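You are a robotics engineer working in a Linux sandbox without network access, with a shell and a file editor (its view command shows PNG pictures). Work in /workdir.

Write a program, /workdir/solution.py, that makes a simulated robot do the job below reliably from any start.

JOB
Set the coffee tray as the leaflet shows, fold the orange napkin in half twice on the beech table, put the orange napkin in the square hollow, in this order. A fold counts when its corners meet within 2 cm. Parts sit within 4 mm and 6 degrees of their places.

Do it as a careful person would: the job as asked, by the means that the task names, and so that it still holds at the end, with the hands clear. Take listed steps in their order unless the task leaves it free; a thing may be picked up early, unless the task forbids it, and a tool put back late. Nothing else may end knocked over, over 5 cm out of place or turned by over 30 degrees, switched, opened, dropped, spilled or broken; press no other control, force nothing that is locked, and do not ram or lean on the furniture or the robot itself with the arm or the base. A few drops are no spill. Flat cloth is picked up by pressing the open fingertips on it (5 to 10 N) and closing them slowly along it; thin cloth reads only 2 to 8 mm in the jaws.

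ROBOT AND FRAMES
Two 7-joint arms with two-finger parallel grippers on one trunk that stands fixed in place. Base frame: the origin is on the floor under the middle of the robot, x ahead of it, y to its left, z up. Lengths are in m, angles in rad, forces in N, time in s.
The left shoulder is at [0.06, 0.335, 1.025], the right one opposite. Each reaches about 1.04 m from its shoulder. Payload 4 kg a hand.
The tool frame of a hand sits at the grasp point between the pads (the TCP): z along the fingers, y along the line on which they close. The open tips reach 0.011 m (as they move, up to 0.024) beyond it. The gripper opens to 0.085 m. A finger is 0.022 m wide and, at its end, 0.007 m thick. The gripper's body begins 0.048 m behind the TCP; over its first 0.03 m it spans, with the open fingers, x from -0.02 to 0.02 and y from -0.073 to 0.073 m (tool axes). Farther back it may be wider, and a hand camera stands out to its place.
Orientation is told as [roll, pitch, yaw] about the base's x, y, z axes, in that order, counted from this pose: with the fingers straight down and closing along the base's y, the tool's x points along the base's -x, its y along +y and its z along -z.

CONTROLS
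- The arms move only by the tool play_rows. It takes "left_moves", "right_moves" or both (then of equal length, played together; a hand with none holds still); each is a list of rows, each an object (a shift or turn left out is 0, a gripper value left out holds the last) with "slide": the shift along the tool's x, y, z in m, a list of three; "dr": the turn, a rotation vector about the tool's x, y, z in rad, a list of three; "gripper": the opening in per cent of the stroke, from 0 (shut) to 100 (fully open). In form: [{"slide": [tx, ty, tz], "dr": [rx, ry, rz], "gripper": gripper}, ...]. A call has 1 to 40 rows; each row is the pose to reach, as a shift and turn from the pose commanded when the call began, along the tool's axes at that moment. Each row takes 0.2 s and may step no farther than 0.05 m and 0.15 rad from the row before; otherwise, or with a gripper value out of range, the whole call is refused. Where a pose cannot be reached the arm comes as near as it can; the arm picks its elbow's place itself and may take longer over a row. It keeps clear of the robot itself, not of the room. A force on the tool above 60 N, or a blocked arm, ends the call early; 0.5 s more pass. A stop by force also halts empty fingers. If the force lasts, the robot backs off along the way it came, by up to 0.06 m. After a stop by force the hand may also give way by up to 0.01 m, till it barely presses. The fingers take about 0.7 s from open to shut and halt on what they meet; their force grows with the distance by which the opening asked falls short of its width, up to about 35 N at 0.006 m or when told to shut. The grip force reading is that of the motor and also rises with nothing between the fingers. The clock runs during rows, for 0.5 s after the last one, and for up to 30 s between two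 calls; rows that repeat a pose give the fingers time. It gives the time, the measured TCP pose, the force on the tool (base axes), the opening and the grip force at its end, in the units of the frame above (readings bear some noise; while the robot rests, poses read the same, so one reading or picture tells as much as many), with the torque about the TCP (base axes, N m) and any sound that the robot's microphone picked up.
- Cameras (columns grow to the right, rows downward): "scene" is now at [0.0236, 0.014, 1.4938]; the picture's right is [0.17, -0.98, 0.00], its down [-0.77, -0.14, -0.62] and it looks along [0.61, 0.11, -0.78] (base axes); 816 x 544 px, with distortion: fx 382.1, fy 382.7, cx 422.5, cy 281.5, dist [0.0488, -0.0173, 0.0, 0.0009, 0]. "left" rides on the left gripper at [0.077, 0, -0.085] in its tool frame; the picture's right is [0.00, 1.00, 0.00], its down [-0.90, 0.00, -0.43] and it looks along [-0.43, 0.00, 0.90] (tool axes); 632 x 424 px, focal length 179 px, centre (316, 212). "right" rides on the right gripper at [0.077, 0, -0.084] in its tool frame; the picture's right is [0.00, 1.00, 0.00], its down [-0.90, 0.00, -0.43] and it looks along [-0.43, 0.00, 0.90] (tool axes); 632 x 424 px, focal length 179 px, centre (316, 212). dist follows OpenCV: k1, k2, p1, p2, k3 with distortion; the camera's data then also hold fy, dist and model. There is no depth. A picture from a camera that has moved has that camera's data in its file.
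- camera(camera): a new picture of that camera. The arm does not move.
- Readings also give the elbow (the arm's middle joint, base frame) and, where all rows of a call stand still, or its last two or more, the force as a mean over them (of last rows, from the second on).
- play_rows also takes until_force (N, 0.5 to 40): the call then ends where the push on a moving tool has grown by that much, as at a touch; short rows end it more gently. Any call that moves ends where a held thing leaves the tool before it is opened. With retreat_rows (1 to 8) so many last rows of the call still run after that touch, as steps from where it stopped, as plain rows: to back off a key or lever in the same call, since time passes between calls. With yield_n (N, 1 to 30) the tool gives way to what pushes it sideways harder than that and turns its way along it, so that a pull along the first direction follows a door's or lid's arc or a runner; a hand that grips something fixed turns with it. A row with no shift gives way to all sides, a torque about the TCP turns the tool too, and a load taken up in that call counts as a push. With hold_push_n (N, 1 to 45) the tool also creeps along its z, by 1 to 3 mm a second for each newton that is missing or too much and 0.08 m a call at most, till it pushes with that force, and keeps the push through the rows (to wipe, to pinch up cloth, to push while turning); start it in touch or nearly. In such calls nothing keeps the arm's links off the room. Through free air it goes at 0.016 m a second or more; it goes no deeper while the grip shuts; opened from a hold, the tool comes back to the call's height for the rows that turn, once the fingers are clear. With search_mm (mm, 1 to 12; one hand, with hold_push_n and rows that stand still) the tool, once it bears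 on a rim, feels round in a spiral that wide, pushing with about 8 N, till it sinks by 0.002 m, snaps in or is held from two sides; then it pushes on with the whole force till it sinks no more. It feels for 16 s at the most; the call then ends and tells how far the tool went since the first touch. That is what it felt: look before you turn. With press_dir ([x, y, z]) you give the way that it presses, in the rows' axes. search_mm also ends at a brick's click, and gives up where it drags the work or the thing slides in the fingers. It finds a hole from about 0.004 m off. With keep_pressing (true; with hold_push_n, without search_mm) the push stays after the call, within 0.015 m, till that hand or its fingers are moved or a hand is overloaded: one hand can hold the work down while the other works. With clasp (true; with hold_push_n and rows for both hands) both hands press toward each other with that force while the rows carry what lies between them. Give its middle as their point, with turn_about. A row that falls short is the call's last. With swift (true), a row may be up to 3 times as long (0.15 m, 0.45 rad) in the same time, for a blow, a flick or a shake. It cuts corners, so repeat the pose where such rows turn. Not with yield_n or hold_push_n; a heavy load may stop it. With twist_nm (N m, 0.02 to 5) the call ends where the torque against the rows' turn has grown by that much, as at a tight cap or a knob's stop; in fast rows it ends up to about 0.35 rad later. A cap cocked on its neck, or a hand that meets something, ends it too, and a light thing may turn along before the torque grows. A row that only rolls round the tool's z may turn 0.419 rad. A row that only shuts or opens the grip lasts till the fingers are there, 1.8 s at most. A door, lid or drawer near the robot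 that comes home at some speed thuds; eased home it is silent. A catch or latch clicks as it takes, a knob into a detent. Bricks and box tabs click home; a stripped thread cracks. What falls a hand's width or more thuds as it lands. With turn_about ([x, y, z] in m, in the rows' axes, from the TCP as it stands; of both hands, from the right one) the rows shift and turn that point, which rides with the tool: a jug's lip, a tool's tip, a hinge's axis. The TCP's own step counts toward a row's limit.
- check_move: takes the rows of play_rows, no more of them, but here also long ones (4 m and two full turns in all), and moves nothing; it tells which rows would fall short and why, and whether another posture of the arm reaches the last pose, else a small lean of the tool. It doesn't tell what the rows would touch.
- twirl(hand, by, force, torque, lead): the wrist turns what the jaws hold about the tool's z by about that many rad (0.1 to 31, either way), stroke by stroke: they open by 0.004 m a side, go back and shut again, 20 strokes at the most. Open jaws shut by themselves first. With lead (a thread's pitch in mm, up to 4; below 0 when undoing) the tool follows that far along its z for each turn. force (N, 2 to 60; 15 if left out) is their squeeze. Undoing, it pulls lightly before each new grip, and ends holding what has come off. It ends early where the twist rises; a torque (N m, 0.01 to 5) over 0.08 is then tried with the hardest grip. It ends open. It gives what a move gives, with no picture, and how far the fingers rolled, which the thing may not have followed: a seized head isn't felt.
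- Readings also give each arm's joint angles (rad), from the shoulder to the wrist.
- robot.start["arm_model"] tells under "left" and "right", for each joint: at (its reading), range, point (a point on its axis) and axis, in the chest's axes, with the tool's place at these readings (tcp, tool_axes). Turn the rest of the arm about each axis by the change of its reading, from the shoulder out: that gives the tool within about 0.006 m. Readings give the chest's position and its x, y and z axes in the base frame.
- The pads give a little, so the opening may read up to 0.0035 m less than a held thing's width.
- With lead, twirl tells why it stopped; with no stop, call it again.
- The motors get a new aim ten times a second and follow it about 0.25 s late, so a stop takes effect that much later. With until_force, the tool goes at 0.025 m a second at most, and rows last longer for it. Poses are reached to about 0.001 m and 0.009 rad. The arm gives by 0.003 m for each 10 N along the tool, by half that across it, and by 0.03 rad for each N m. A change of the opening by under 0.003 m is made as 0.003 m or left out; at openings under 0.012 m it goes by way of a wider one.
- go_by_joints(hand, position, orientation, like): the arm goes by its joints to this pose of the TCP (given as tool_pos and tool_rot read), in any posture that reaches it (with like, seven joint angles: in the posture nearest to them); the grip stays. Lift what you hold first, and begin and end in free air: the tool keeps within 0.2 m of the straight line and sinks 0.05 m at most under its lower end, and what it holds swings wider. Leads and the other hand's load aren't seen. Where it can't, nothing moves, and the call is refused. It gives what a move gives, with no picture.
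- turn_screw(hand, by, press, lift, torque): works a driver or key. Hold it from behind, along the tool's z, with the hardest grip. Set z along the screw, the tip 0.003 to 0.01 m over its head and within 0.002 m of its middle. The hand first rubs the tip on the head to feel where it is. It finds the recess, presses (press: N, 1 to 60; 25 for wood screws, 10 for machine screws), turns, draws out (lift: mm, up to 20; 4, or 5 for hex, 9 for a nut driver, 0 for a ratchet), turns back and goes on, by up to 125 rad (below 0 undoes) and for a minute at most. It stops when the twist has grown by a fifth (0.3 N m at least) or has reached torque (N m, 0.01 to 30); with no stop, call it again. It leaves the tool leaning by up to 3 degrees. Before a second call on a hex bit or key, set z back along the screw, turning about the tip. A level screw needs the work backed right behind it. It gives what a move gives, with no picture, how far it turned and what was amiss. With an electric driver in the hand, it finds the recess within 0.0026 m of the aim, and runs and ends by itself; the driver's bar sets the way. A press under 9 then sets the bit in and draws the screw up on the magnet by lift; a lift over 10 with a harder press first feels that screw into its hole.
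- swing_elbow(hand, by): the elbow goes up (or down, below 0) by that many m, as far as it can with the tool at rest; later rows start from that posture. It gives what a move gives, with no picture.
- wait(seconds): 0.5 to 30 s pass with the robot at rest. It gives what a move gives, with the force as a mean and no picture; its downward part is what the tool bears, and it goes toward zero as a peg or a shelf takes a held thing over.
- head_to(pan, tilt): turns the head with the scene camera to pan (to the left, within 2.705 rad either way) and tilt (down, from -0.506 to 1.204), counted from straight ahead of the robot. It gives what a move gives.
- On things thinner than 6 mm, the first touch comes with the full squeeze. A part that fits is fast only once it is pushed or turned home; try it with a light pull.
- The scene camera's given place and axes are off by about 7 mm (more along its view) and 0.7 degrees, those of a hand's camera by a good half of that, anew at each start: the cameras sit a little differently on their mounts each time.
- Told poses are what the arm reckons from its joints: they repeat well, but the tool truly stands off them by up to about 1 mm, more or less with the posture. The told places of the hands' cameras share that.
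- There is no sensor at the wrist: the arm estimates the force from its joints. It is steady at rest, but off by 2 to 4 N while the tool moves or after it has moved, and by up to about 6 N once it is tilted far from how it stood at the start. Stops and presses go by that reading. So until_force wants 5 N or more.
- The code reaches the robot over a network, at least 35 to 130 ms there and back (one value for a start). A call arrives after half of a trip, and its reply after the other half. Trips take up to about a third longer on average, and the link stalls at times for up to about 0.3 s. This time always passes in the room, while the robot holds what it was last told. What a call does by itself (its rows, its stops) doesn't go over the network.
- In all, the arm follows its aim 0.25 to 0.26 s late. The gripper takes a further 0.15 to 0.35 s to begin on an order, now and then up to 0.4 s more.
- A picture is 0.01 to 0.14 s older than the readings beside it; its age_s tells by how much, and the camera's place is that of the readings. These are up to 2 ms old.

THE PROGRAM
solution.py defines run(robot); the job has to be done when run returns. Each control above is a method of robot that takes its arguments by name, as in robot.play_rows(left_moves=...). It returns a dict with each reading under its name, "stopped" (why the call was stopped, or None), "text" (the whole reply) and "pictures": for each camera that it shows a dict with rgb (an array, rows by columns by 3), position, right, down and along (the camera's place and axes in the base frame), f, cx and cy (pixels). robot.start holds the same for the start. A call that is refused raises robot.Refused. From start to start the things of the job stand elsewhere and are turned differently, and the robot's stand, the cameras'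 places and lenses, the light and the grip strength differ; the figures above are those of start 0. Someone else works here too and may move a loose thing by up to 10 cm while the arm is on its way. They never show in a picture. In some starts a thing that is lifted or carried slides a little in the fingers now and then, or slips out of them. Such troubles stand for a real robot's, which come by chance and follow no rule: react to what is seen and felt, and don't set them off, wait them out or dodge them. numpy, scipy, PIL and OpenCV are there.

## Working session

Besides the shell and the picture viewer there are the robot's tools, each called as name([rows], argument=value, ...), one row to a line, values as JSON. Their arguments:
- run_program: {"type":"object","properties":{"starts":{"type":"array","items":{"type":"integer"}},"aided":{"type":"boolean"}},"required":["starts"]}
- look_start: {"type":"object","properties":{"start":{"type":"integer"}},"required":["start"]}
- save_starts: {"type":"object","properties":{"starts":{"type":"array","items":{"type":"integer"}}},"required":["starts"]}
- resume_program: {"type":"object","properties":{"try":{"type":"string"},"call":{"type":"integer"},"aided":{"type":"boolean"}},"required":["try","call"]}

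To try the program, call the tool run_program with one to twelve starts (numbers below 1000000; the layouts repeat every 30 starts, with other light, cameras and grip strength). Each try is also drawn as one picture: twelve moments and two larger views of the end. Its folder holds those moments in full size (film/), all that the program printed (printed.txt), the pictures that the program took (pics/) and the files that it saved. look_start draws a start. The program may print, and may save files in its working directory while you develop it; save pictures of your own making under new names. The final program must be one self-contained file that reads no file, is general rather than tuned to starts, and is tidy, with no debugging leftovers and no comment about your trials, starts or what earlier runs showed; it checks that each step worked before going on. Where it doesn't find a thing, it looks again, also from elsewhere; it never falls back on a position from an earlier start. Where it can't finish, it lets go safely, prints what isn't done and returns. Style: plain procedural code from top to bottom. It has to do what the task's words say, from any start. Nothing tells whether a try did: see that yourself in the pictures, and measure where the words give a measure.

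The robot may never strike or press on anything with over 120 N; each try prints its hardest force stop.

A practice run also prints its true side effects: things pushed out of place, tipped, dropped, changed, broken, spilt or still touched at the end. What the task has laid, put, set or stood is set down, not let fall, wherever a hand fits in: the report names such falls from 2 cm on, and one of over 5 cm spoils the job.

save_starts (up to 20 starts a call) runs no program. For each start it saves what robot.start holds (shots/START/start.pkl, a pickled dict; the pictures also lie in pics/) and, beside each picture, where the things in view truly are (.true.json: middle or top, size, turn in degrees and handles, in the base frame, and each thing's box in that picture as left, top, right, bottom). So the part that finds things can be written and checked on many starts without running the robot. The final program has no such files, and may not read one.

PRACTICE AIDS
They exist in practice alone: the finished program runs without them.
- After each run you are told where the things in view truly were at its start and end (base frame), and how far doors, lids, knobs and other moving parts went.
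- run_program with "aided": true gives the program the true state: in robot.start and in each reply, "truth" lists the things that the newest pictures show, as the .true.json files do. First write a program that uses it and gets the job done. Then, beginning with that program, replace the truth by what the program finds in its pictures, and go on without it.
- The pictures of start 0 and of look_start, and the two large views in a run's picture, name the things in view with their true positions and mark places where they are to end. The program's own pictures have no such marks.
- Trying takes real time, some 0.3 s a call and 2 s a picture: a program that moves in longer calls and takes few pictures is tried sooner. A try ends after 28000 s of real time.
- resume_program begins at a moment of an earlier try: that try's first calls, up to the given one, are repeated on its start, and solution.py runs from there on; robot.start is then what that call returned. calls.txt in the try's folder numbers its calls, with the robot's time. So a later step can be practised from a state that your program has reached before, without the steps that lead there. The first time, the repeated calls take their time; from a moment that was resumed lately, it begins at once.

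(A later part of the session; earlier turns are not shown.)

```bash
cd /workdir && cat src/a_core.py
```

```text
"""Set the coffee tray, fold the napkin in half twice and put it in the square hollow.

Once the table is found, all places are given in its frame: x runs from its front
edge to the back, y to the left and z up from its top.
"""
import contextlib
import itertools

import cv2
import numpy as np
from scipy.ndimage import map_coordinates, maximum_filter
from scipy.optimize import least_squares
from scipy.spatial import cKDTree
from scipy.spatial.transform import Rotation

HANDS = ("left", "right")
OTHER = {"left": "right", "right": "left"}
SIDE = {"left": 1.0, "right": -1.0}
UP = np.array([0.0, 0.0, 1.0])
STROKE = 0.085
WRIST_TO_TCP = 0.3095
WRIST_REACH = 0.72
CAMERA_IN_TOOL = np.array([0.077, 0.0, -0.085])

# What is known in this run: the robot, its last readings, the frame, the cameras' mounts, the things.
world = {}


# ---------------------------------------------------------------- geometry

def unit(vector):
    return vector / np.maximum(np.linalg.norm(vector, axis=-1, keepdims=True), 1e-9)


def turn(vector):
    return Rotation.from_rotvec(vector).as_matrix()


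def wrap(angle):
    return (angle + np.pi) % (2 * np.pi) - np.pi


def direction(angle):
    return np.array([np.cos(angle), np.sin(angle), 0.0])


def at_height(point, z):
    return np.array([point[0], point[1], z])


def grid(*ranges):
    return np.stack(np.meshgrid(*ranges, indexing="ij"), -1)


def tool_axes(heading, tilt, lean=None):
    """Tool axes with the camera toward heading and the fingers tilted toward lean (or heading)."""
    lean = heading if lean is None else lean
    return turn(tilt * direction(lean - np.pi / 2)) @ turn(heading * UP) @ np.diag([1.0, -1.0, -1.0])


def tip_length(opening):
    """How far the fingertips reach beyond the TCP; they swing forward as they close."""
    return 0.0243 - 0.057 + np.sqrt(0.057 ** 2 - (opening / 2 - 0.006) ** 2)


def gripper_boxes(opening):
    """The gripper as boxes (low corner, high corner) in the tool frame."""
    half, tip = opening / 2, tip_length(opening)
    boxes = [((-0.011, half, tip - 0.009), (0.011, half + 0.0075, tip)),
             ((-0.011, half, tip - 0.038), (0.011, half + 0.012, tip - 0.009)),
             ((-0.016, half, tip - 0.055), (0.016, half + 0.031, tip - 0.038))]
    for a, b in ((0.0, 0.33), (0.33, 0.67), (0.67, 1.0)):
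        inner = min(half + (0.008 - half) * t for t in (a, b))
        outer = max(half + 0.033 + (0.036 - half) * t for t in (a, b))
        boxes.append(((-0.02, inner, tip - 0.055 - 0.04 * b), (0.02, outer, tip - 0.055 - 0.04 * a)))
    boxes += [((low[0], -high[1], low[2]), (high[0], -low[1], high[2])) for low, high in boxes]
    boxes += [((-0.015, -0.025, -0.095), (0.015, 0.025, -0.046)),
              ((-0.02, -0.07, -0.098), (0.02, 0.07, -0.07)),
              ((-0.04, -0.04, -0.26), (0.04, 0.04, -0.093)),
              ((-0.057, -0.019, -0.12), (-0.03, 0.019, -0.077)),
              ((0.06, -0.018, -0.12), (0.101, 0.018, -0.079)),
              ((0.03, -0.048, -0.165), (0.085, 0.048, -0.133))]
    return np.array(boxes)


# ---------------------------------------------------------------- moving

def to_frame(point):
    return world["axes"].T @ (np.asarray(point, float) - world["origin"])


def shoulder(hand):
    return to_frame([0.06, 0.335 * SIDE[hand], 1.025])


def bearing(hand, point):
    offset = point - shoulder(hand)
    return np.arctan2(offset[1], offset[0])


def pose(hand):
    now = world["now"]
    axes = Rotation.from_euler("xyz", now[hand + "_tool_rot"]).as_matrix() @ np.diag([-1.0, 1.0, -1.0])
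    return to_frame(now[hand + "_tool_pos"]), world["axes"].T @ axes


def width(hand):
    return world["now"][hand + "_width"]


def reaches(hand, position, axes):
    return 0.29 < np.linalg.norm(position - WRIST_TO_TCP * axes[:, 2] - shoulder(hand)) < WRIST_REACH


def within_reach(hand, position, axes):
    """The axes, leaned away from the shoulder or toward it by as little as brings the position in reach."""
    hinge = direction(bearing(hand, position) - np.pi / 2)
    leaned = (turn(angle * hinge) @ axes for angle in sorted(np.arange(-30, 31) * 0.03, key=abs))
    return next((choice for choice in leaned if reaches(hand, position, choice)), axes)


def winding(hand):
    """About how far the wrist has turned the camera to the left from the far side of the hand."""
    return -SIDE[hand] * world["now"][hand + "_joint angles"][6]


def pose_numbers(hand, position, axes, wound=0.0):
    """A pose as position, lean and spin; the spin is counted the way that the wrist can turn."""
    side = np.cross(-UP, axes[:, 2])
    lean = unit(side) * np.arctan2(np.linalg.norm(side), -axes[2, 2])
    level = turn(-lean) @ axes[:, 0]
    middle = bearing(hand, position) + wound
    return np.r_[position, lean, middle + wrap(np.arctan2(level[1], level[0]) - middle)]


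def numbers_pose(numbers):
    return numbers[:3], turn(numbers[3:6]) @ tool_axes(numbers[6], 0.0)


def play(rows, **options):
    moves = {hand + "_moves": rows[hand] for hand in rows}
    world["now"] = world["robot"].play_rows(**moves, **options)
    return world["now"]["stopped"]


def move(paths, speed=0.22, opening=None, **options):
    """Lead hands together through their lists of (position, axes). Tells why it stopped, if it did."""
    poses = {hand: [pose(hand)] for hand in paths}
    last = {hand: pose_numbers(hand, *pose(hand), winding(hand)) for hand in paths}
    for goals in zip(*paths.values()):
        ends = {hand: pose_numbers(hand, *goal) for hand, goal in zip(paths, goals)}
        legs = [ends[hand] - last[hand] for hand in paths]
        count = max(max(np.linalg.norm(leg[:3]) / (0.2 * speed), (np.linalg.norm(leg[3:6]) + abs(leg[6])) / 0.14)
                    for leg in legs)
        for hand in paths:
            poses[hand] += [numbers_pose(step) for step in np.linspace(last[hand], ends[hand], int(count) + 2)[1:]]
        last = ends
    jaws = {} if opening is None else {"gripper": min(100.0, 100 * opening / STROKE)}
    for first in range(0, len(poses[hand]) - 1, 40):
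        rows = {}
        for hand in paths:
            start, frame = poses[hand][first]
            rows[hand] = [{"slide": (frame.T @ (p - start)).tolist(),
                           "dr": Rotation.from_matrix(frame.T @ axes).as_rotvec().tolist(), **jaws}
                          for p, axes in poses[hand][first + 1:first + 41]]
        if play(rows, **options):
            break
    return world["now"]["stopped"]


def shift(hands, offset, **options):
    return move({hand: [(pose(hand)[0] + offset, pose(hand)[1])] for hand in hands}, **options)


def grip(hands, openings, **options):
    rows = [{"gripper": float(np.clip(100 * opening / STROKE, 0, 100))} for opening in openings]
    return play({hand: rows for hand in hands}, **options)


def view_pose(hand, target, distance, heading=None, tilt=0.1):
    """A pose in reach from which the hand's camera sees the target clear of the fingers."""
    lean = bearing(hand, target)
    for change in sorted(np.arange(-12, 24) * 0.05, key=abs):
        axes = tool_axes(lean if heading is None else heading, tilt + change, lean)
        position = target - axes @ (CAMERA_IN_TOOL + distance * np.array([-0.15, 0.0, 0.99]))
        if reaches(hand, position, axes):
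            break
    return position, axes


# ---------------------------------------------------------------- pictures

def make_view(camera, picture):
    """A picture with its camera's data as told, in the present frame."""
    u, _, vt = np.linalg.svd(np.column_stack([picture[key] for key in ("right", "down", "along")]))
    view = {"camera": camera, "rgb": picture["rgb"],
            "position": to_frame(picture["position"]), "axes": world["axes"].T @ u @ vt,
            "focal": np.array([picture["f"], picture.get("fy", picture["f"])]),
            "centre": np.array([picture["cx"], picture["cy"]]) - 0.5, "dist": picture.get("dist")}
    if camera in HANDS:
        view["tool"], view["opening"] = pose(camera), width(camera)
    return view


def remounted(view, mount):
    return {**view, "position": view["position"] + view["axes"] @ mount[:3], "axes": view["axes"] @ turn(mount[3:])}


def project(view, points):
    local = (points - view["position"]) @ view["axes"]
    flat = local[..., :2] / np.maximum(local[..., 2:], 0.004)
    if view["dist"] is not None:
        k1, k2, p1, p2, k3 = view["dist"]
        x, y = flat[..., 0], flat[..., 1]
        r2 = np.minimum(x * x + y * y, 2.5)
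        radial = 1 + r2 * (k1 + r2 * (k2 + r2 * k3))
        flat = np.stack([x * radial + 2 * p1 * x * y + p2 * (r2 + 2 * x * x),
                         y * radial + 2 * p2 * x * y + p1 * (r2 + 2 * y * y)], -1)
    return flat * view["focal"] + view["centre"]


def sample(image, pixels):
    """Values of an image at (column, row) places; zero outside it."""
    if image.ndim == 3:
        return np.stack([sample(image[..., i], pixels) for i in range(image.shape[2])], -1)
    return map_coordinates(image, [pixels[..., 1], pixels[..., 0]], np.float32, order=1)


def prepared(view):
    """Add the tints, the colour gradients and the mask of what the hand itself doesn't hide."""
    free = np.ones(view["rgb"].shape[:2], np.uint8)
    if "tool" in view:
        position, axes = view["tool"]
        for box in gripper_boxes(view["opening"])[:-4]:
            pixels = project(view, position + grid(*box.T).reshape(-1, 3) @ axes.T)
            cv2.fillConvexPoly(free, cv2.convexHull(pixels.round().astype(np.int32)), 0)
    smooth = cv2.GaussianBlur(view["rgb"].astype(np.float32), (0, 0), 0.8).transpose(2, 0, 1)
    red, green, blue = np.log(smooth + 8)
    tint = np.dstack([red - green, green - blue, np.maximum(np.maximum(red, green), blue)])
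    red, green, blue = smooth
    colour = np.dstack([(red + green + blue) / 3, 2 * (red - green), 1.5 * (green - blue)])
    level = cv2.GaussianBlur(colour[..., 0], (0, 0), 8)[..., None] + 40
    dx, dy = (cv2.Sobel(colour, -1, *order, scale=0.125) / level for order in ((1, 0), (0, 1)))
    return {**view, "tint": tint, "dx": dx, "dy": dy, "free": cv2.erode(free, np.ones((3, 3), np.uint8))}


def snapshot(camera):
    world["now"] = world["robot"].wait(seconds=0.5)
    return make_view(camera, world["robot"].camera(camera=camera)["pictures"][camera])


def look(camera):
    return prepared(remounted(snapshot(camera), world["mount"][camera]))


def image_normals(view, points, tangents):
    pixels = project(view, points)
    along = unit(project(view, points + 0.0005 * tangents) - pixels)
    return pixels, along[..., ::-1] * [1, -1]


def edge_strength(view, pixels, normals):
    """How much more the colour changes across than along the outline at these places."""
    dx, dy = sample(view["dx"], pixels), sample(view["dy"], pixels)
    across = np.linalg.norm(dx * normals[..., :1] + dy * normals[..., 1:], axis=-1)
    along = np.linalg.norm(dy * normals[..., :1] - dx * normals[..., 1:], axis=-1)
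    return np.maximum(across - 1.5 * along, 0) * (sample(view["free"], pixels) > 0.99)


def outline_score(view, points, tangents):
    """From 0 to 1: how well outlines (the last axis but one runs along each) lie on edges."""
    pixels, normals = image_normals(view, points, tangents)
    strength = edge_strength(view, pixels, normals)
    seen = np.maximum(sample(view["free"], pixels).sum(-1), 0.4 * points.shape[-2])
    return (strength / (strength + 0.03)).sum(-1) / seen


def nearest_edges(view, points, tangents, span):
    """For each outline point: the nearby edge's pixel, its normal, and whether there is one."""
    pixels, normals = image_normals(view, points, tangents)
    steps = np.arange(-span, span + 0.1, 0.25)
    strength = edge_strength(view, pixels[:, None] + steps[:, None] * normals[:, None], normals[:, None])
    strength = cv2.GaussianBlur(strength, (7, 1), 1.5, borderType=cv2.BORDER_REPLICATE)
    peaks = strength * (strength >= maximum_filter(strength, (1, 3)))
    peaks[:, [0, -1]] = 0
    best = (peaks / (peaks + 0.05) * np.exp(-0.5 * (steps / span) ** 2)).argmax(1)
    return pixels + steps[best, None] * normals, normals, peaks[np.arange(len(best)), best] > 0.012


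def fit_outline(views, outline, place, freedom, spans=(3, 2, 1.5)):
    """Settle a body's outline on the edges of the views.

    outline(eye) gives points and tangents in the body's frame, place is (position, axes), and each
    row of freedom is a way (shift, turn) in which it may move, as large as is to be expected.
    Returns the place and the share of the visible outline that lies on edges.
    """
    def moved(amounts):
        step = amounts @ freedom
        return place[0] + step[:3], turn(step[3:]) @ place[1]

    def misses(amounts):
        position, axes = moved(amounts)
        gaps = [((project(view, position + points @ axes.T) - edges) * normals).sum(1)
                for view, points, edges, normals in matches]
        return np.concatenate(gaps + [0.5 * amounts])

    amounts = np.zeros(len(freedom))
    for span in spans:
        position, axes = moved(amounts)
        matches, seen = [], 0
        for view in views:
            points, tangents = outline(axes.T @ (view["position"] - position))
            edges, normals, found = nearest_edges(view, position + points @ axes.T, tangents @ axes.T, span)
            matches.append((view, points[found], edges[found], normals[found]))
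            seen += max(sample(view["free"], project(view, position + points @ axes.T)).sum(), 0.3 * len(points))
        amounts = least_squares(misses, amounts, loss="cauchy", f_scale=span / 3).x
    return moved(amounts), (np.abs(misses(amounts)[:-len(amounts)]) < 1.0).sum() / seen


# ---------------------------------------------------------------- the hand cameras' mounts

def matched_rays(views):
    """Features seen in two of the views: the views' numbers and both rays in camera axes."""
    sift = cv2.SIFT_create(2500, contrastThreshold=0.015, enable_precise_upscale=True)
    features = []
    for view in views:
        keys, marks = sift.detectAndCompute(cv2.cvtColor(view["rgb"], cv2.COLOR_RGB2GRAY), prepared(view)["free"])
        flat = (np.array([key.pt for key in keys]) - view["centre"]) / view["focal"]
        features.append((np.c_[flat, np.ones(len(flat))], np.sqrt(marks / marks.sum(1, keepdims=True))))
    pairs = []
    for i, j in itertools.combinations(range(len(views)), 2):
        for best, second in cv2.BFMatcher().knnMatch(features[i][1], features[j][1], k=2):
            if best.distance < 0.8 * second.distance:
                pairs.append((i, j, features[i][0][best.queryIdx], features[j][0][best.trainIdx]))
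    return [np.array(column) for column in zip(*pairs)]


def pad_edges(view):
    """The two edges of each open pad that stand out against the room, with the way off the pad."""
    position, axes = view["tool"]
    tip, edges = tip_length(view["opening"]), []
    for y in np.array([-1, 1]) * (view["opening"] / 2 + 0.0003):
        edges += [((x, y, tip), (1, 0, 0), (0, 0, 1)) for x in np.linspace(-0.008, 0.009, 14)]
        edges += [((-0.011, y, tip - z), (0, 0, 1), (-1, 0, 0)) for z in np.linspace(0.004, 0.032, 14)]
    points, tangents, outward = np.array(edges, float).transpose(1, 0, 2) @ axes.T
    return position + points, tangents, outward


def find_mount(views):
    """How a camera truly sits on its hand, from features of the room and from its own fingers."""
    first, second, rays_a, rays_b = matched_rays(views)
    places, frames = (np.array([view[key] for view in views]) for key in ("position", "axes"))
    blend = {**views[-1], "rgb": np.mean([view["rgb"] for view in views], 0)}
    points, tangents, outward = pad_edges(blend)

    def ray_gaps(mount):
        axes, eyes = frames @ turn(mount[3:]), places + frames @ mount[:3]
        a, b = np.einsum("nij,nj->ni", axes[first], rays_a), np.einsum("nij,nj->ni", axes[second], rays_b)
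        plane_a, plane_b = np.cross(eyes[second] - eyes[first], a), np.cross(eyes[second] - eyes[first], b)
        slopes = np.c_[np.einsum("nji,nj->ni", axes[second], plane_a)[:, :2],
                       np.einsum("nji,nj->ni", axes[first], plane_b)[:, :2]]
        return blend["focal"][0] * (plane_a * b).sum(1) / np.maximum(np.linalg.norm(slopes, axis=1), 1e-9)

    def all_gaps(mount):
        pads = ((project(remounted(blend, mount), points) - edges) * normals).sum(1)[found]
        return np.r_[ray_gaps(mount)[good], np.tile(pads, 4)]

    mount = np.zeros(6)
    for limit in (10, 3):
        good = np.abs(ray_gaps(mount)) < limit
        mount = least_squares(lambda m: np.r_[ray_gaps(m)[good], m / 0.01], mount,
                              loss="cauchy", f_scale=limit / 3, x_scale=0.01).x
    near, far = np.arange(-0.003, 0.0031, 0.0005), np.arange(-0.012, 0.0121, 0.0005)
    offsets = grid(near, near, far).reshape(-1, 1, 3) @ blend["tool"][1].T
    grey, view = np.log(blend["rgb"].mean(2) + 20), remounted(blend, mount)
    outside, inside = (sample(grey, project(view, points + offsets + step * outward)) for step in (0.0015, -0.0015))
    mount[:3] -= blend["axes"].T @ offsets[np.minimum(outside - inside, 0.6).sum(1).argmax(), 0]
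    blend = {**prepared(blend), "free": np.ones(grey.shape)}
    for limit in (3, 1.5):
        good = np.abs(ray_gaps(mount)) < limit
        edges, normals, found = nearest_edges(remounted(blend, mount), points, tangents, limit)
        mount = least_squares(all_gaps, mount, loss="cauchy", f_scale=limit / 3, x_scale=0.01).x
    return mount, good.sum() > 80 and found.mean() > 0.7
```

```bash
cd /workdir && cat src/c_parts.py src/w_run.py
```

```text
# ---------------------------------------------------------------- getting about

TRAVEL_HEIGHT = 0.145
# The hands keep to the front half of the table, clear of the leaflet.
WORK_DEPTH = 0.38
REST_JOINTS = [-0.35, 0.3, 0.0, 1.7, 0.0, 1.0, 0.4]


def rest_pose(hand):
    return at_height(shoulder(hand) + 0.46 * direction(0.35 * SIDE[hand]), 0.26), tool_axes(0.0, 0.2)


def route(hand, position, axes):
    """The way to a pose over all that stands on the table."""
    here, turned = pose(hand)
    return [(at_height(here, max(here[2], TRAVEL_HEIGHT)), turned),
            (at_height(position, max(position[2], TRAVEL_HEIGHT)), axes), (position, axes)]


def make_room(hand, point):
    """Send the other hand to its rest if it is near where this one is to work."""
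    other = OTHER[hand]
    here = pose(other)[0]
    if (here[1] - point[1]) * SIDE[other] < 0.36 and np.linalg.norm(here - rest_pose(other)[0]) > 0.02:
        move({other: route(other, *rest_pose(other))})


def take_posture(hand, position, axes, joints):
    """Go to a pose by the joints, in the posture nearest to the given one, if the arm can."""
    angles = Rotation.from_matrix(world["axes"] @ axes @ np.diag([-1.0, 1.0, -1.0])).as_euler("xyz")
    with contextlib.suppress(world["robot"].Refused):
        world["now"] = world["robot"].go_by_joints(
            hand=hand, position=(world["origin"] + world["axes"] @ position).tolist(),
            orientation=angles.tolist(), like=joints)


def rest_both():
    """Bring both hands to their rest, and unwind an arm that gets there in a twisted posture."""
    move({hand: route(hand, *rest_pose(hand)) for hand in HANDS}, opening=STROKE)
    for hand in HANDS:
        if np.abs(np.subtract(world["now"][hand + "_joint angles"], REST_JOINTS)).max() > 1.2:
            take_posture(hand, *rest_pose(hand), REST_JOINTS)


def travel(hand, position, axes):
    make_room(hand, position)
    if np.linalg.norm(pose(hand)[0] - position) > 0.002 or np.abs(pose(hand)[1] - axes).max() > 0.02:
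        rise, *rest = route(hand, position, axes)
        if rise[0][2] > pose(hand)[0][2] + 0.01:
            move({hand: [rise]})
        move({hand: rest}, opening=STROKE)


def nearer_hand(point):
    return min(HANDS, key=lambda hand: np.linalg.norm(point - shoulder(hand)))


def look_at(point, distance=0.3, hand=None):
    hand = hand or nearer_hand(point)
    travel(hand, *view_pose(hand, point, distance))
    return look(hand)


def survey():
    """Find the table, learn how the hand cameras sit, and find the trays, the napkin and the parts."""
    robot = world["robot"]
    pan, tilt = robot.start["head pan, tilt"]
    for offset in (0.0, 0.6, -0.6, 1.2, -1.2):
        world["now"] = robot.head_to(pan=pan + offset, tilt=tilt)
        if find_table(prepared(snapshot("scene"))):
            break
    else:
        return False
    shots = {hand: [] for hand in HANDS}
    targets = {hand: np.array([0.18, 0.26 * SIDE[hand], 0.0]) for hand in HANDS}
    sense = {hand: np.sign(winding(hand)) for hand in HANDS}
    for distance in (0.3, 0.35):
        for heading, tilt in ((2.7, 0.1), (1.9, 0.45), (1.1, 0.0), (0.2, 0.2), (-0.6, 0.45)):
            move({hand: [view_pose(hand, target, distance, bearing(hand, target) + sense[hand] * heading, tilt)]
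                  for hand, target in targets.items()}, opening=STROKE)
            for hand in HANDS:
                shots[hand].append(snapshot(hand))
        mounts = {hand: find_mount(shots[hand]) for hand in HANDS}
        if all(sure for _, sure in mounts.values()):
            break
    world["mount"] = {hand: mounts[hand][0] for hand in HANDS}
    views = {hand: [prepared(remounted(shot, world["mount"][hand])) for shot in shots[hand][-4:]] for hand in HANDS}
    world["table tint"] = {hand: table_tint(views[hand]) for hand in HANDS}
    settle_table(views["left"] + views["right"])
    return take_stock(views["left"][1:] + views["right"][1:])


def take_stock(views):
    """Find the trays, the napkin and the loose parts; look again, also from elsewhere, for what is missing."""
    for x, y in ((0.2, 0.25), (0.12, 0.2), (0.3, 0.36), (None, None)):
        if views and find_tray(views, "tray") and find_tray(views, "blue tray"):
            find_heap(views)
            for name in [name for name in SECTIONS if name not in world["set"]]:
                place, score = find_part(views, name)
                if score > 0.33:
                    world[name] = place
            return True
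        if x is not None:
            views = [look_at(np.array([x, y * SIDE[hand], 0.0])) for hand in HANDS]
    return False


def peek_position(target, axes, height):
    """Where the TCP is at this height when its camera sees the target past what the fingers hold."""
    start = target - 0.066 * axes[:, 0]
    return start + (height - start[2]) / axes[2, 2] * axes[:, 2]


def two_looks(hand, target, axes):
    """Two close views of a place, from side by side."""
    views = []
    for side in (-0.045, 0.045):
        position = peek_position(target, axes, TRAVEL_HEIGHT) + side * axes[:, 1]
        travel(hand, position, within_reach(hand, position, axes))
        views.append(look(hand))
    return views


def search_for(name, near):
    """Look for a part near a place, then all over the table, and see from close by how it lies."""
    world.pop(name, None)
    places = grid([0.12, 0.33], [-0.4, -0.15, 0.1, 0.35], [0.0]).reshape(-1, 3)
    for point in [at_height(near, 0.0)] + sorted(places, key=lambda place: np.linalg.norm(place - near)):
        views = [look_at(point, 0.27)]
        place, score = find_fallen(views, name, [seat(name), *likely_spots(views, name, 3)])
        if score > 0.3:
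            middle = placed(place, part_middle(name))
            hand = nearer_hand(middle)
            views = two_looks(hand, middle, view_pose(hand, middle, 0.22)[1])
            place, score = find_fallen(views, name, [seat(name), at_height(middle, ground_height(middle))])
            if score > 0.33:
                world[name] = place
                return True
    return False


# ---------------------------------------------------------------- setting the tray

# Where an upright part is held: height on its axis, how far the fingertips go past that, and its width there.
HOLDS = {"holder": (0.029, 0.013, 0.057), "cup": (0.038, 0.007, 0.047), "dome": (0.032, 0.006, 0.014),
         "tumbler": (0.062, 0.018, 0.05), "dish": (0.026, 0.011, 0.059), "sweet": (0.014, 0.005, 0.038),
         "lid": (0.027, 0.008, 0.016)}
JAW_ROOM = 0.015


def hold_of(name):
    if world[name][1][2, 2] > 0.8:
        return HOLDS[name]
    return 1.2 * part_middle(name)[2], 0.006, 2 * SECTIONS[name][:, 0].max()


def obstacles(*but):
    """Points on the tops of the table, the trays, the heaped napkin and the parts."""
    ground = table_grid(0.008, 0.0).reshape(-1, 3)
    ground[:, 2] = ground_height(ground)
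    rim = placed(world["blue tray"], rectangle(BLUE_TRAY_SIZE - 0.004)[0] + 0.014 * UP)
    parts = [placed(world[name], SURFACES[name]) for name in SECTIONS if name in world and name not in but]
    return np.vstack([ground, rim, world["heap"], *parts])


def around(point, cloud):
    return cloud[np.linalg.norm(cloud - point, axis=1) < 0.25]


def clearance(position, axes, opening, cloud, enough=0.01):
    """The least gap between the gripper and the points, up to what is enough."""
    local = (cloud - position) @ axes
    boxes = gripper_boxes(opening)
    local = local[((local > boxes.min((0, 1)) - enough) & (local < boxes.max((0, 1)) + enough)).all(1), None]
    return np.maximum(boxes[:, 0] - local, local - boxes[:, 1]).max(-1).min(initial=enough)


def merit_of(hand, position, axes, opening, cloud):
    """How good a pose is to work in: in reach, clear of things, little twisted and leaning away from the shoulder."""
    ahead = direction(bearing(hand, position))
    twist = pose_numbers(hand, position, axes)[6] - bearing(hand, position)
    if abs(twist) > 2.7 or not all(reaches(hand, at_height(position, z), axes) for z in (position[2], TRAVEL_HEIGHT)):
        return -np.inf
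    gap, lean = clearance(position, axes, opening, cloud), at_height(axes[:, 2], 0.0)
    awry = np.linalg.norm(lean) * (np.linalg.norm(lean) - lean @ ahead)
    return 400 * min(gap, 0.004) + 100 * gap - 0.1 * twist ** 2 - 3 * awry


def grasp(name, place, axes):
    """The TCP's position for holding the part at this place, and the part's place in the tool frame."""
    height, depth, span = hold_of(name)
    position = placed(place, height * UP) - (tip_length(span) - depth) * axes[:, 2]
    return position, ((place[0] - position) @ axes, axes.T @ place[1])


def put_position(name, held, spot, axes):
    """The TCP's position at which the held part touches down on the spot."""
    return resting(name, spot, axes @ held[1])[0] - axes @ held[0]


def plan_carry(hand, name, goal):
    """How the hand best takes a level part to the goal: (hand, goal, axes to pick, axes to put), and its merit."""
    cloud = obstacles(name, SEATS[name][0])
    spots = world[name][0], goal + 0.016 * UP * (name == "sweet")
    clouds, plans = [around(spot, cloud) for spot in spots], []
    for tilt in np.arange(0.0, 0.75, 0.07):
        ends = []
        for spot, near in zip(spots, clouds):
            choices = [tool_axes(bearing(hand, spot) + twist, tilt) for twist in np.arange(-1.6, 2.1, 0.1)]
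            ends.append(best_of((axes, merit_of(hand, grasp(name, (spot, LEVEL), axes)[0], axes,
                                                HOLDS[name][2] + JAW_ROOM, near)) for axes in choices))
        plans.append(((hand, goal, ends[0][0], ends[1][0]), ends[0][1] + ends[1][1] - 0.5 * tilt - 4 * tilt ** 2))
    return best_of(plans)


def plan_righting(hand, name, goal):
    """Like plan_carry, for a tilted or fallen part that is to be set down as nearly upright as can be."""
    cloud, opening, axis = obstacles(name), hold_of(name)[2] + JAW_ROOM, world[name][1][:, 2]
    near, picks = around(world[name][0], cloud) - 0.002 * UP, []
    for offset, tilt, side in itertools.product(np.arange(-0.8, 0.9, 0.4), np.arange(0.05, 1.1, 0.125), (-1, 1)):
        along = tool_axes(bearing(hand, world[name][0]) + offset, tilt)[:, 2]
        across = side * unit(np.cross(along, axis))
        axes = np.column_stack([np.cross(across, along), across, along])
        merit = merit_of(hand, grasp(name, world[name], axes)[0], axes, opening, near)
        picks.append((axes, merit - 2 * np.arccos(-along @ axis) - tilt ** 2 + 0.3 * side))
    pick_axes, pick_merit = best_of(picks)
    held = grasp(name, world[name], pick_axes)[1]
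    needed = np.arctan2(held[1][0, 2], -held[1][2, 2])
    near, puts = around(goal, cloud) - 0.004 * UP, []
    for most, heading in itertools.product((0.65, 0.8, 0.95, 1.1), np.arange(0, 2 * np.pi, 0.2)):
        axes = tool_axes(heading, np.clip(needed, -most, most))
        merit = merit_of(hand, put_position(name, held, goal, axes), axes, opening, near)
        puts.append((axes, merit - 3 * max(abs(needed) - most, 0.0)))
    put_axes, put_merit = best_of(puts)
    return (hand, goal, pick_axes, put_axes), pick_merit + put_merit


def relay_spot(name):
    """A free and flat place, off the table's edge, that both hands reach well."""
    spots = grid(np.arange(0.1, 0.3, 0.015), np.arange(-0.4, 0.4, 0.015), [0.0]).reshape(-1, 3)
    spots[:, 2] = ground_height(spots)
    cloud, merits = obstacles(name), []
    for spot in spots:
        gaps = np.linalg.norm((cloud - spot)[:, :2], axis=1) - np.clip(cloud[:, 2], 0.01, 0.03)
        room = gaps[np.abs(cloud[:, 2] - spot[2]) > 0.002].min()
        strain = np.clip([np.linalg.norm(spot - shoulder(hand)) for hand in HANDS], 0.76, 0.9).sum()
        merits.append(10 * min(room, 0.04) - strain - 0.2 * np.linalg.norm(spot - [0.2, -0.1, 0.0]))
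    return spots[np.argmax(merits)]


def holds(hand):
    return abs(width(hand) - world["grip view"]["opening"]) < 0.004


def has_slid(name, view):
    """Whether the held part's edges have left the places that they had in the picture when it was gripped."""
    before = world["grip view"]
    place = placed(before["tool"], world["held"][0]), before["tool"][1] @ world["held"][1]
    points, tangents = part_outline(name, (before["position"] - place[0]) @ place[1])
    outline = placed(place, points), tangents @ place[1].T
    edges, normals, clear = nearest_edges(before, *outline, 3)
    now, _, found = nearest_edges({**view, "position": before["position"], "axes": before["axes"]}, *outline, 3)
    clear &= edge_strength(before, edges, normals) > 0.03
    world["score"] = (clear & found & (np.linalg.norm(now - edges, axis=1) < 1.1)).sum() / clear.sum()
    return (clear & found & (np.linalg.norm(now - edges, axis=1) < 1.1)).sum() < 0.5 * clear.sum()


def pick(hand, name, axes):
    """Look at the part from close by and grip it, unless it has been moved. Tells whether it is held."""
    top = at_height(placed(world[name], part_middle(name)), placed(world[name], SURFACES[name])[:, 2].max())
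    upright = axes if axes[2, 2] < -0.85 else tool_axes(pose_numbers(hand, top, axes)[6], 0.5, bearing(hand, top))
    position = peek_position(top, upright, max(top[2] + 0.06, 0.115))
    travel(hand, position, within_reach(hand, position, upright))
    place, score = find_part([look(hand)], name)
    if score < 0.3 or np.linalg.norm(place[0] - world[name][0]) > 0.008:
        return False
    world[name] = place
    span = hold_of(name)[2]
    position = grasp(name, place, axes)[0]
    move({hand: [(at_height(position, pose(hand)[0][2]), axes), (at_height(position, top[2] + 0.035), axes)]},
         opening=span + JAW_ROOM)
    move({hand: [(position, axes)]}, speed=0.05, until_force=10)
    if np.linalg.norm(pose(hand)[0] - position) < 0.007:
        grip([hand], np.linspace(span + JAW_ROOM, span - 0.01, 4))
    if abs(width(hand) - span + 0.001) > 0.005:
        let_go(hand, span + JAW_ROOM)
        return False
    world["grip view"] = look(hand)
    position, axes = pose(hand)
    world["held"] = (place[0] - position) @ axes * [1, 0, 1], axes.T @ place[1]
    return True


def let_go(hand, opening):
    grip([hand], np.linspace(width(hand), opening, 4)[1:])
    shift([hand], max(TRAVEL_HEIGHT - pose(hand)[0][2], 0.04) * UP, speed=0.12)


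def low_way(hand, start, goal, cloud, room):
    """The shares and places of a short way that goes round what is tall and keeps off the table's edge."""
    shares = np.linspace(0, 1, int(np.linalg.norm(goal - start) / 0.02) + 3)[:, None]
    bulge = np.sqrt(shares * (1 - shares)) * np.cross(UP, goal - start)
    tall = cKDTree(np.vstack([cloud[cloud[:, 2] > 0.02], shoulder(hand)])[:, :2])
    ways = []
    for first, last in itertools.product(np.arange(-8, 9) / 4, repeat=2):
        way = start + shares * (goal - start) + (first + shares * (last - first)) * bulge
        toll = 1 + 12 * (tall.query(way[:, :2])[0] < room) + 30 * ((way[:, 0] < 0.075) | (way[:, 0] > WORK_DEPTH))
        toll += 15 * (np.linalg.norm(way - shoulder(hand), axis=1) > 0.86)
        ways.append((way, -np.linalg.norm(np.diff(way, axis=0), axis=1) @ (toll[1:] + toll[:-1])))
    return zip(shares, best_of(ways)[0])


def carry(hand, name, goal, axes):
    """Bring the TCP over the goal, with the held part no higher than need be. Tells whether it is still held."""
    height, depth, span = HOLDS[name]
    margin = SECTIONS[name][:, 1].max() - height + depth
    cloud, radius = obstacles(name), SECTIONS[name][:, 0].max()
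    first, last = pose_numbers(hand, *pose(hand), winding(hand)), pose_numbers(hand, goal, axes)
    way = []
    for share, position in low_way(hand, first[:3], goal, cloud, radius + 0.02):
        turned = within_reach(hand, position, numbers_pose(first + share * (last - first))[1])
        body = position + placed(world["held"], SURFACES[name]) @ turned.T
        near = around(position, cloud)
        ground = near[cKDTree(body[:, :2]).query(near[:, :2])[0] < 0.007, 2].max(initial=0.0)
        position[2] += ground + np.clip(margin, 0.012, 0.023) - body[:, 2].min()
        while clearance(position, turned, span, near) < 0.006:
            position[2] += 0.004
        way.append((position, turned))
    heights = maximum_filter([position[2] for position, _ in way], 3)
    heights[[0, -1]] = np.maximum(heights[[0, -1]], [first[2], goal[2]])
    way = [(at_height(position, z), turned) for (position, turned), z in zip(way, heights)]
    return not move({hand: way[:1] + way}, speed=0.2) and holds(hand)


def see_tray(views):
    """Measure the coffee tray anew; what has been set on it goes along."""
    place, share = fit_outline(views, tray_outline, world["tray"], SLIDE_AND_SPIN, (5, 3, 2, 1.5))
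    if share < 0.4:
        turned = [(world["tray"][0], turn(angle * UP) @ world["tray"][1]) for angle in np.arange(-0.15, 0.16, 0.03)]
        place, _ = best_of(best_shift(views[0], lambda eye: [column[::4] for column in tray_outline(eye)],
                                      place, 0.1, 0.0025) for place in turned)
        place, share = fit_outline(views, tray_outline, place, SLIDE_AND_SPIN, (5, 3, 2, 1.5))
    world["score"] = share
    if share > 0.35:
        world["tray"] = place
        for name, foot in world["set"].items():
            world[name] = placed(place, foot), LEVEL
    return share > 0.35


def see_seat(view, name):
    base = SEATS[name][0]
    if not see_tray([view]):
        return False
    if base != "tray":
        rim = SECTIONS[base][:, 1].max() - 0.012
        world[base], _ = fit_outline([view], lambda eye: part_outline(base, eye, rim), world[base], SLIDE, (2, 1.5))
    return True


def lower(hand, position, axes, sink):
    """Lower the hand to a position, slowly over the last stretch. Tells how far short of it something stopped it."""
    over = at_height(position, pose(hand)[0][2]), axes
    move({hand: [over, over]}, speed=0.1)
    if over[0][2] < position[2] + sink + 0.008 or not move({hand: [(position + (sink + 0.005) * UP, axes)]},
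                                                           speed=0.05, until_force=8):
        move({hand: [(position, axes)]}, speed=0.01, until_force=7)
    return pose(hand)[0][2] - position[2]


def put_in_seat(hand, name, axes):
    """Look at the seat past the held part and lower the part into it, trying beside it if it meets a rim."""
    sink = SEATS[name][2]
    height = put_position(name, world["held"], seat(name), axes)[2] + sink + 0.015
    if not carry(hand, name, peek_position(seat(name) + sink * UP, axes, height), axes):
        return False
    view = look(hand)
    if not see_seat(view, name) or has_slid(name, view):
        return False
    # The fingers don't fit into the dish, so the sweet is let go when they are just over its rim.
    fingertips = HOLDS[name][0] - HOLDS[name][1] - 0.01 * abs(axes[2, 0])
    spare = max(sink - fingertips, 0.0) * (name == "sweet")
    position = put_position(name, world["held"], seat(name) + spare * UP, axes)
    if carry(hand, name, position, axes):
        for offset in np.vstack([np.zeros(3), 0.0022 * ring(6)[[0, 3, 1, 4, 2, 5]]]):
            if lower(hand, position + offset, axes, sink - spare) < 0.0035:
                return holds(hand)
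            shift([hand], 0.006 * UP)
            if not holds(hand) or has_slid(name, look(hand)):
                break
    return False


def see_seated(hand, name, axes):
    """See from two sides how the part has come to sit."""
    views = two_looks(hand, seat(name) + 0.03 * UP, axes)
    see_tray(views)
    freedom, hidden = (SLIDE, -1.0) if name == "sweet" else (ANY_WAY, SEATS[name][2])
    world[name], score = settle_part(views, name, (seat(name), LEVEL), freedom, hidden)
    world["score"] = world[name][0] - seat(name), world[name][1][:2, 2], score
    if score < 0.25:
        del world[name]


def is_home(name):
    """Whether the part was last seen level in its seat; from then on it is known by its place on the tray."""
    offset = placed(world[name], 2 * part_middle(name)) - 2 * part_middle(name) - seat(name)
    if np.hypot(*offset[:2]) < 0.005 and abs(offset[2]) < 0.0045 and world[name][1][2, 2] > np.cos(0.1):
        world[name] = seat(name) + at_height(offset, 0.0) / 2, LEVEL
        world["set"][name] = (world[name][0] - world["tray"][0]) @ world["tray"][1]
    return name in world["set"]


def plan_move(name):
    """Straight to the seat if one hand can do that, else to a free spot between the hands."""
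    foot, axes = world[name]
    if axes[2, 2] < 0.997:
        spot = relay_spot(name)
        return best_of(plan_righting(hand, name, spot) for hand in HANDS)
    plan, merit = plan_carry(nearer_hand(seat(name)), name, seat(name))
    if merit > 3.5 or np.linalg.norm(foot - shoulder(plan[0])) < 0.8:
        if np.ptp(ground_height(foot + SECTIONS[name][1, 0] * ring(16))) == 0:
            return plan, merit
    return plan_carry(nearer_hand(foot), name, relay_spot(name))


def set_part(name):
    """Bring a part to its seat; find it again and stand it up if it gets away. Tells whether it sits there."""
    near = world["blue tray"][0]
    for _ in range(14):
        if name not in world and not search_for(name, near):
            return False
        if is_home(name):
            return True
        (hand, goal, pick_axes, put_axes), merit = plan_move(name)
        if merit == -np.inf:
            return False
        make_room(hand, goal)
        (near, lay), opening = world[name], hold_of(name)[2] + JAW_ROOM
        if not pick(hand, name, pick_axes):
            del world[name]
            continue
        if np.array_equal(goal, seat(name)):
            if put_in_seat(hand, name, put_axes):
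                let_go(hand, opening)
                see_seated(hand, name, put_axes)
                near = seat(name)
                continue
            goal = relay_spot(name)
        position = put_position(name, world["held"], goal - 0.001 * UP, put_axes)
        if holds(hand) and carry(hand, name, position, put_axes):
            lower(hand, position, put_axes, 0.002)
        world[name], near = (goal, LEVEL), pose(hand)[0]
        if not holds(hand) or lay[2, 2] < 0.9:
            del world[name]
        let_go(hand, opening)
    return False


def run(robot):
    world.clear()
    world.update(robot=robot, now=robot.start, axes=LEVEL, origin=TABLE_HEIGHT * UP, set={}, heap=np.zeros((0, 3)))
    survey()
    for name in SECTIONS:
        if not set_part(name):
            print("Not done:", name)
            return
```

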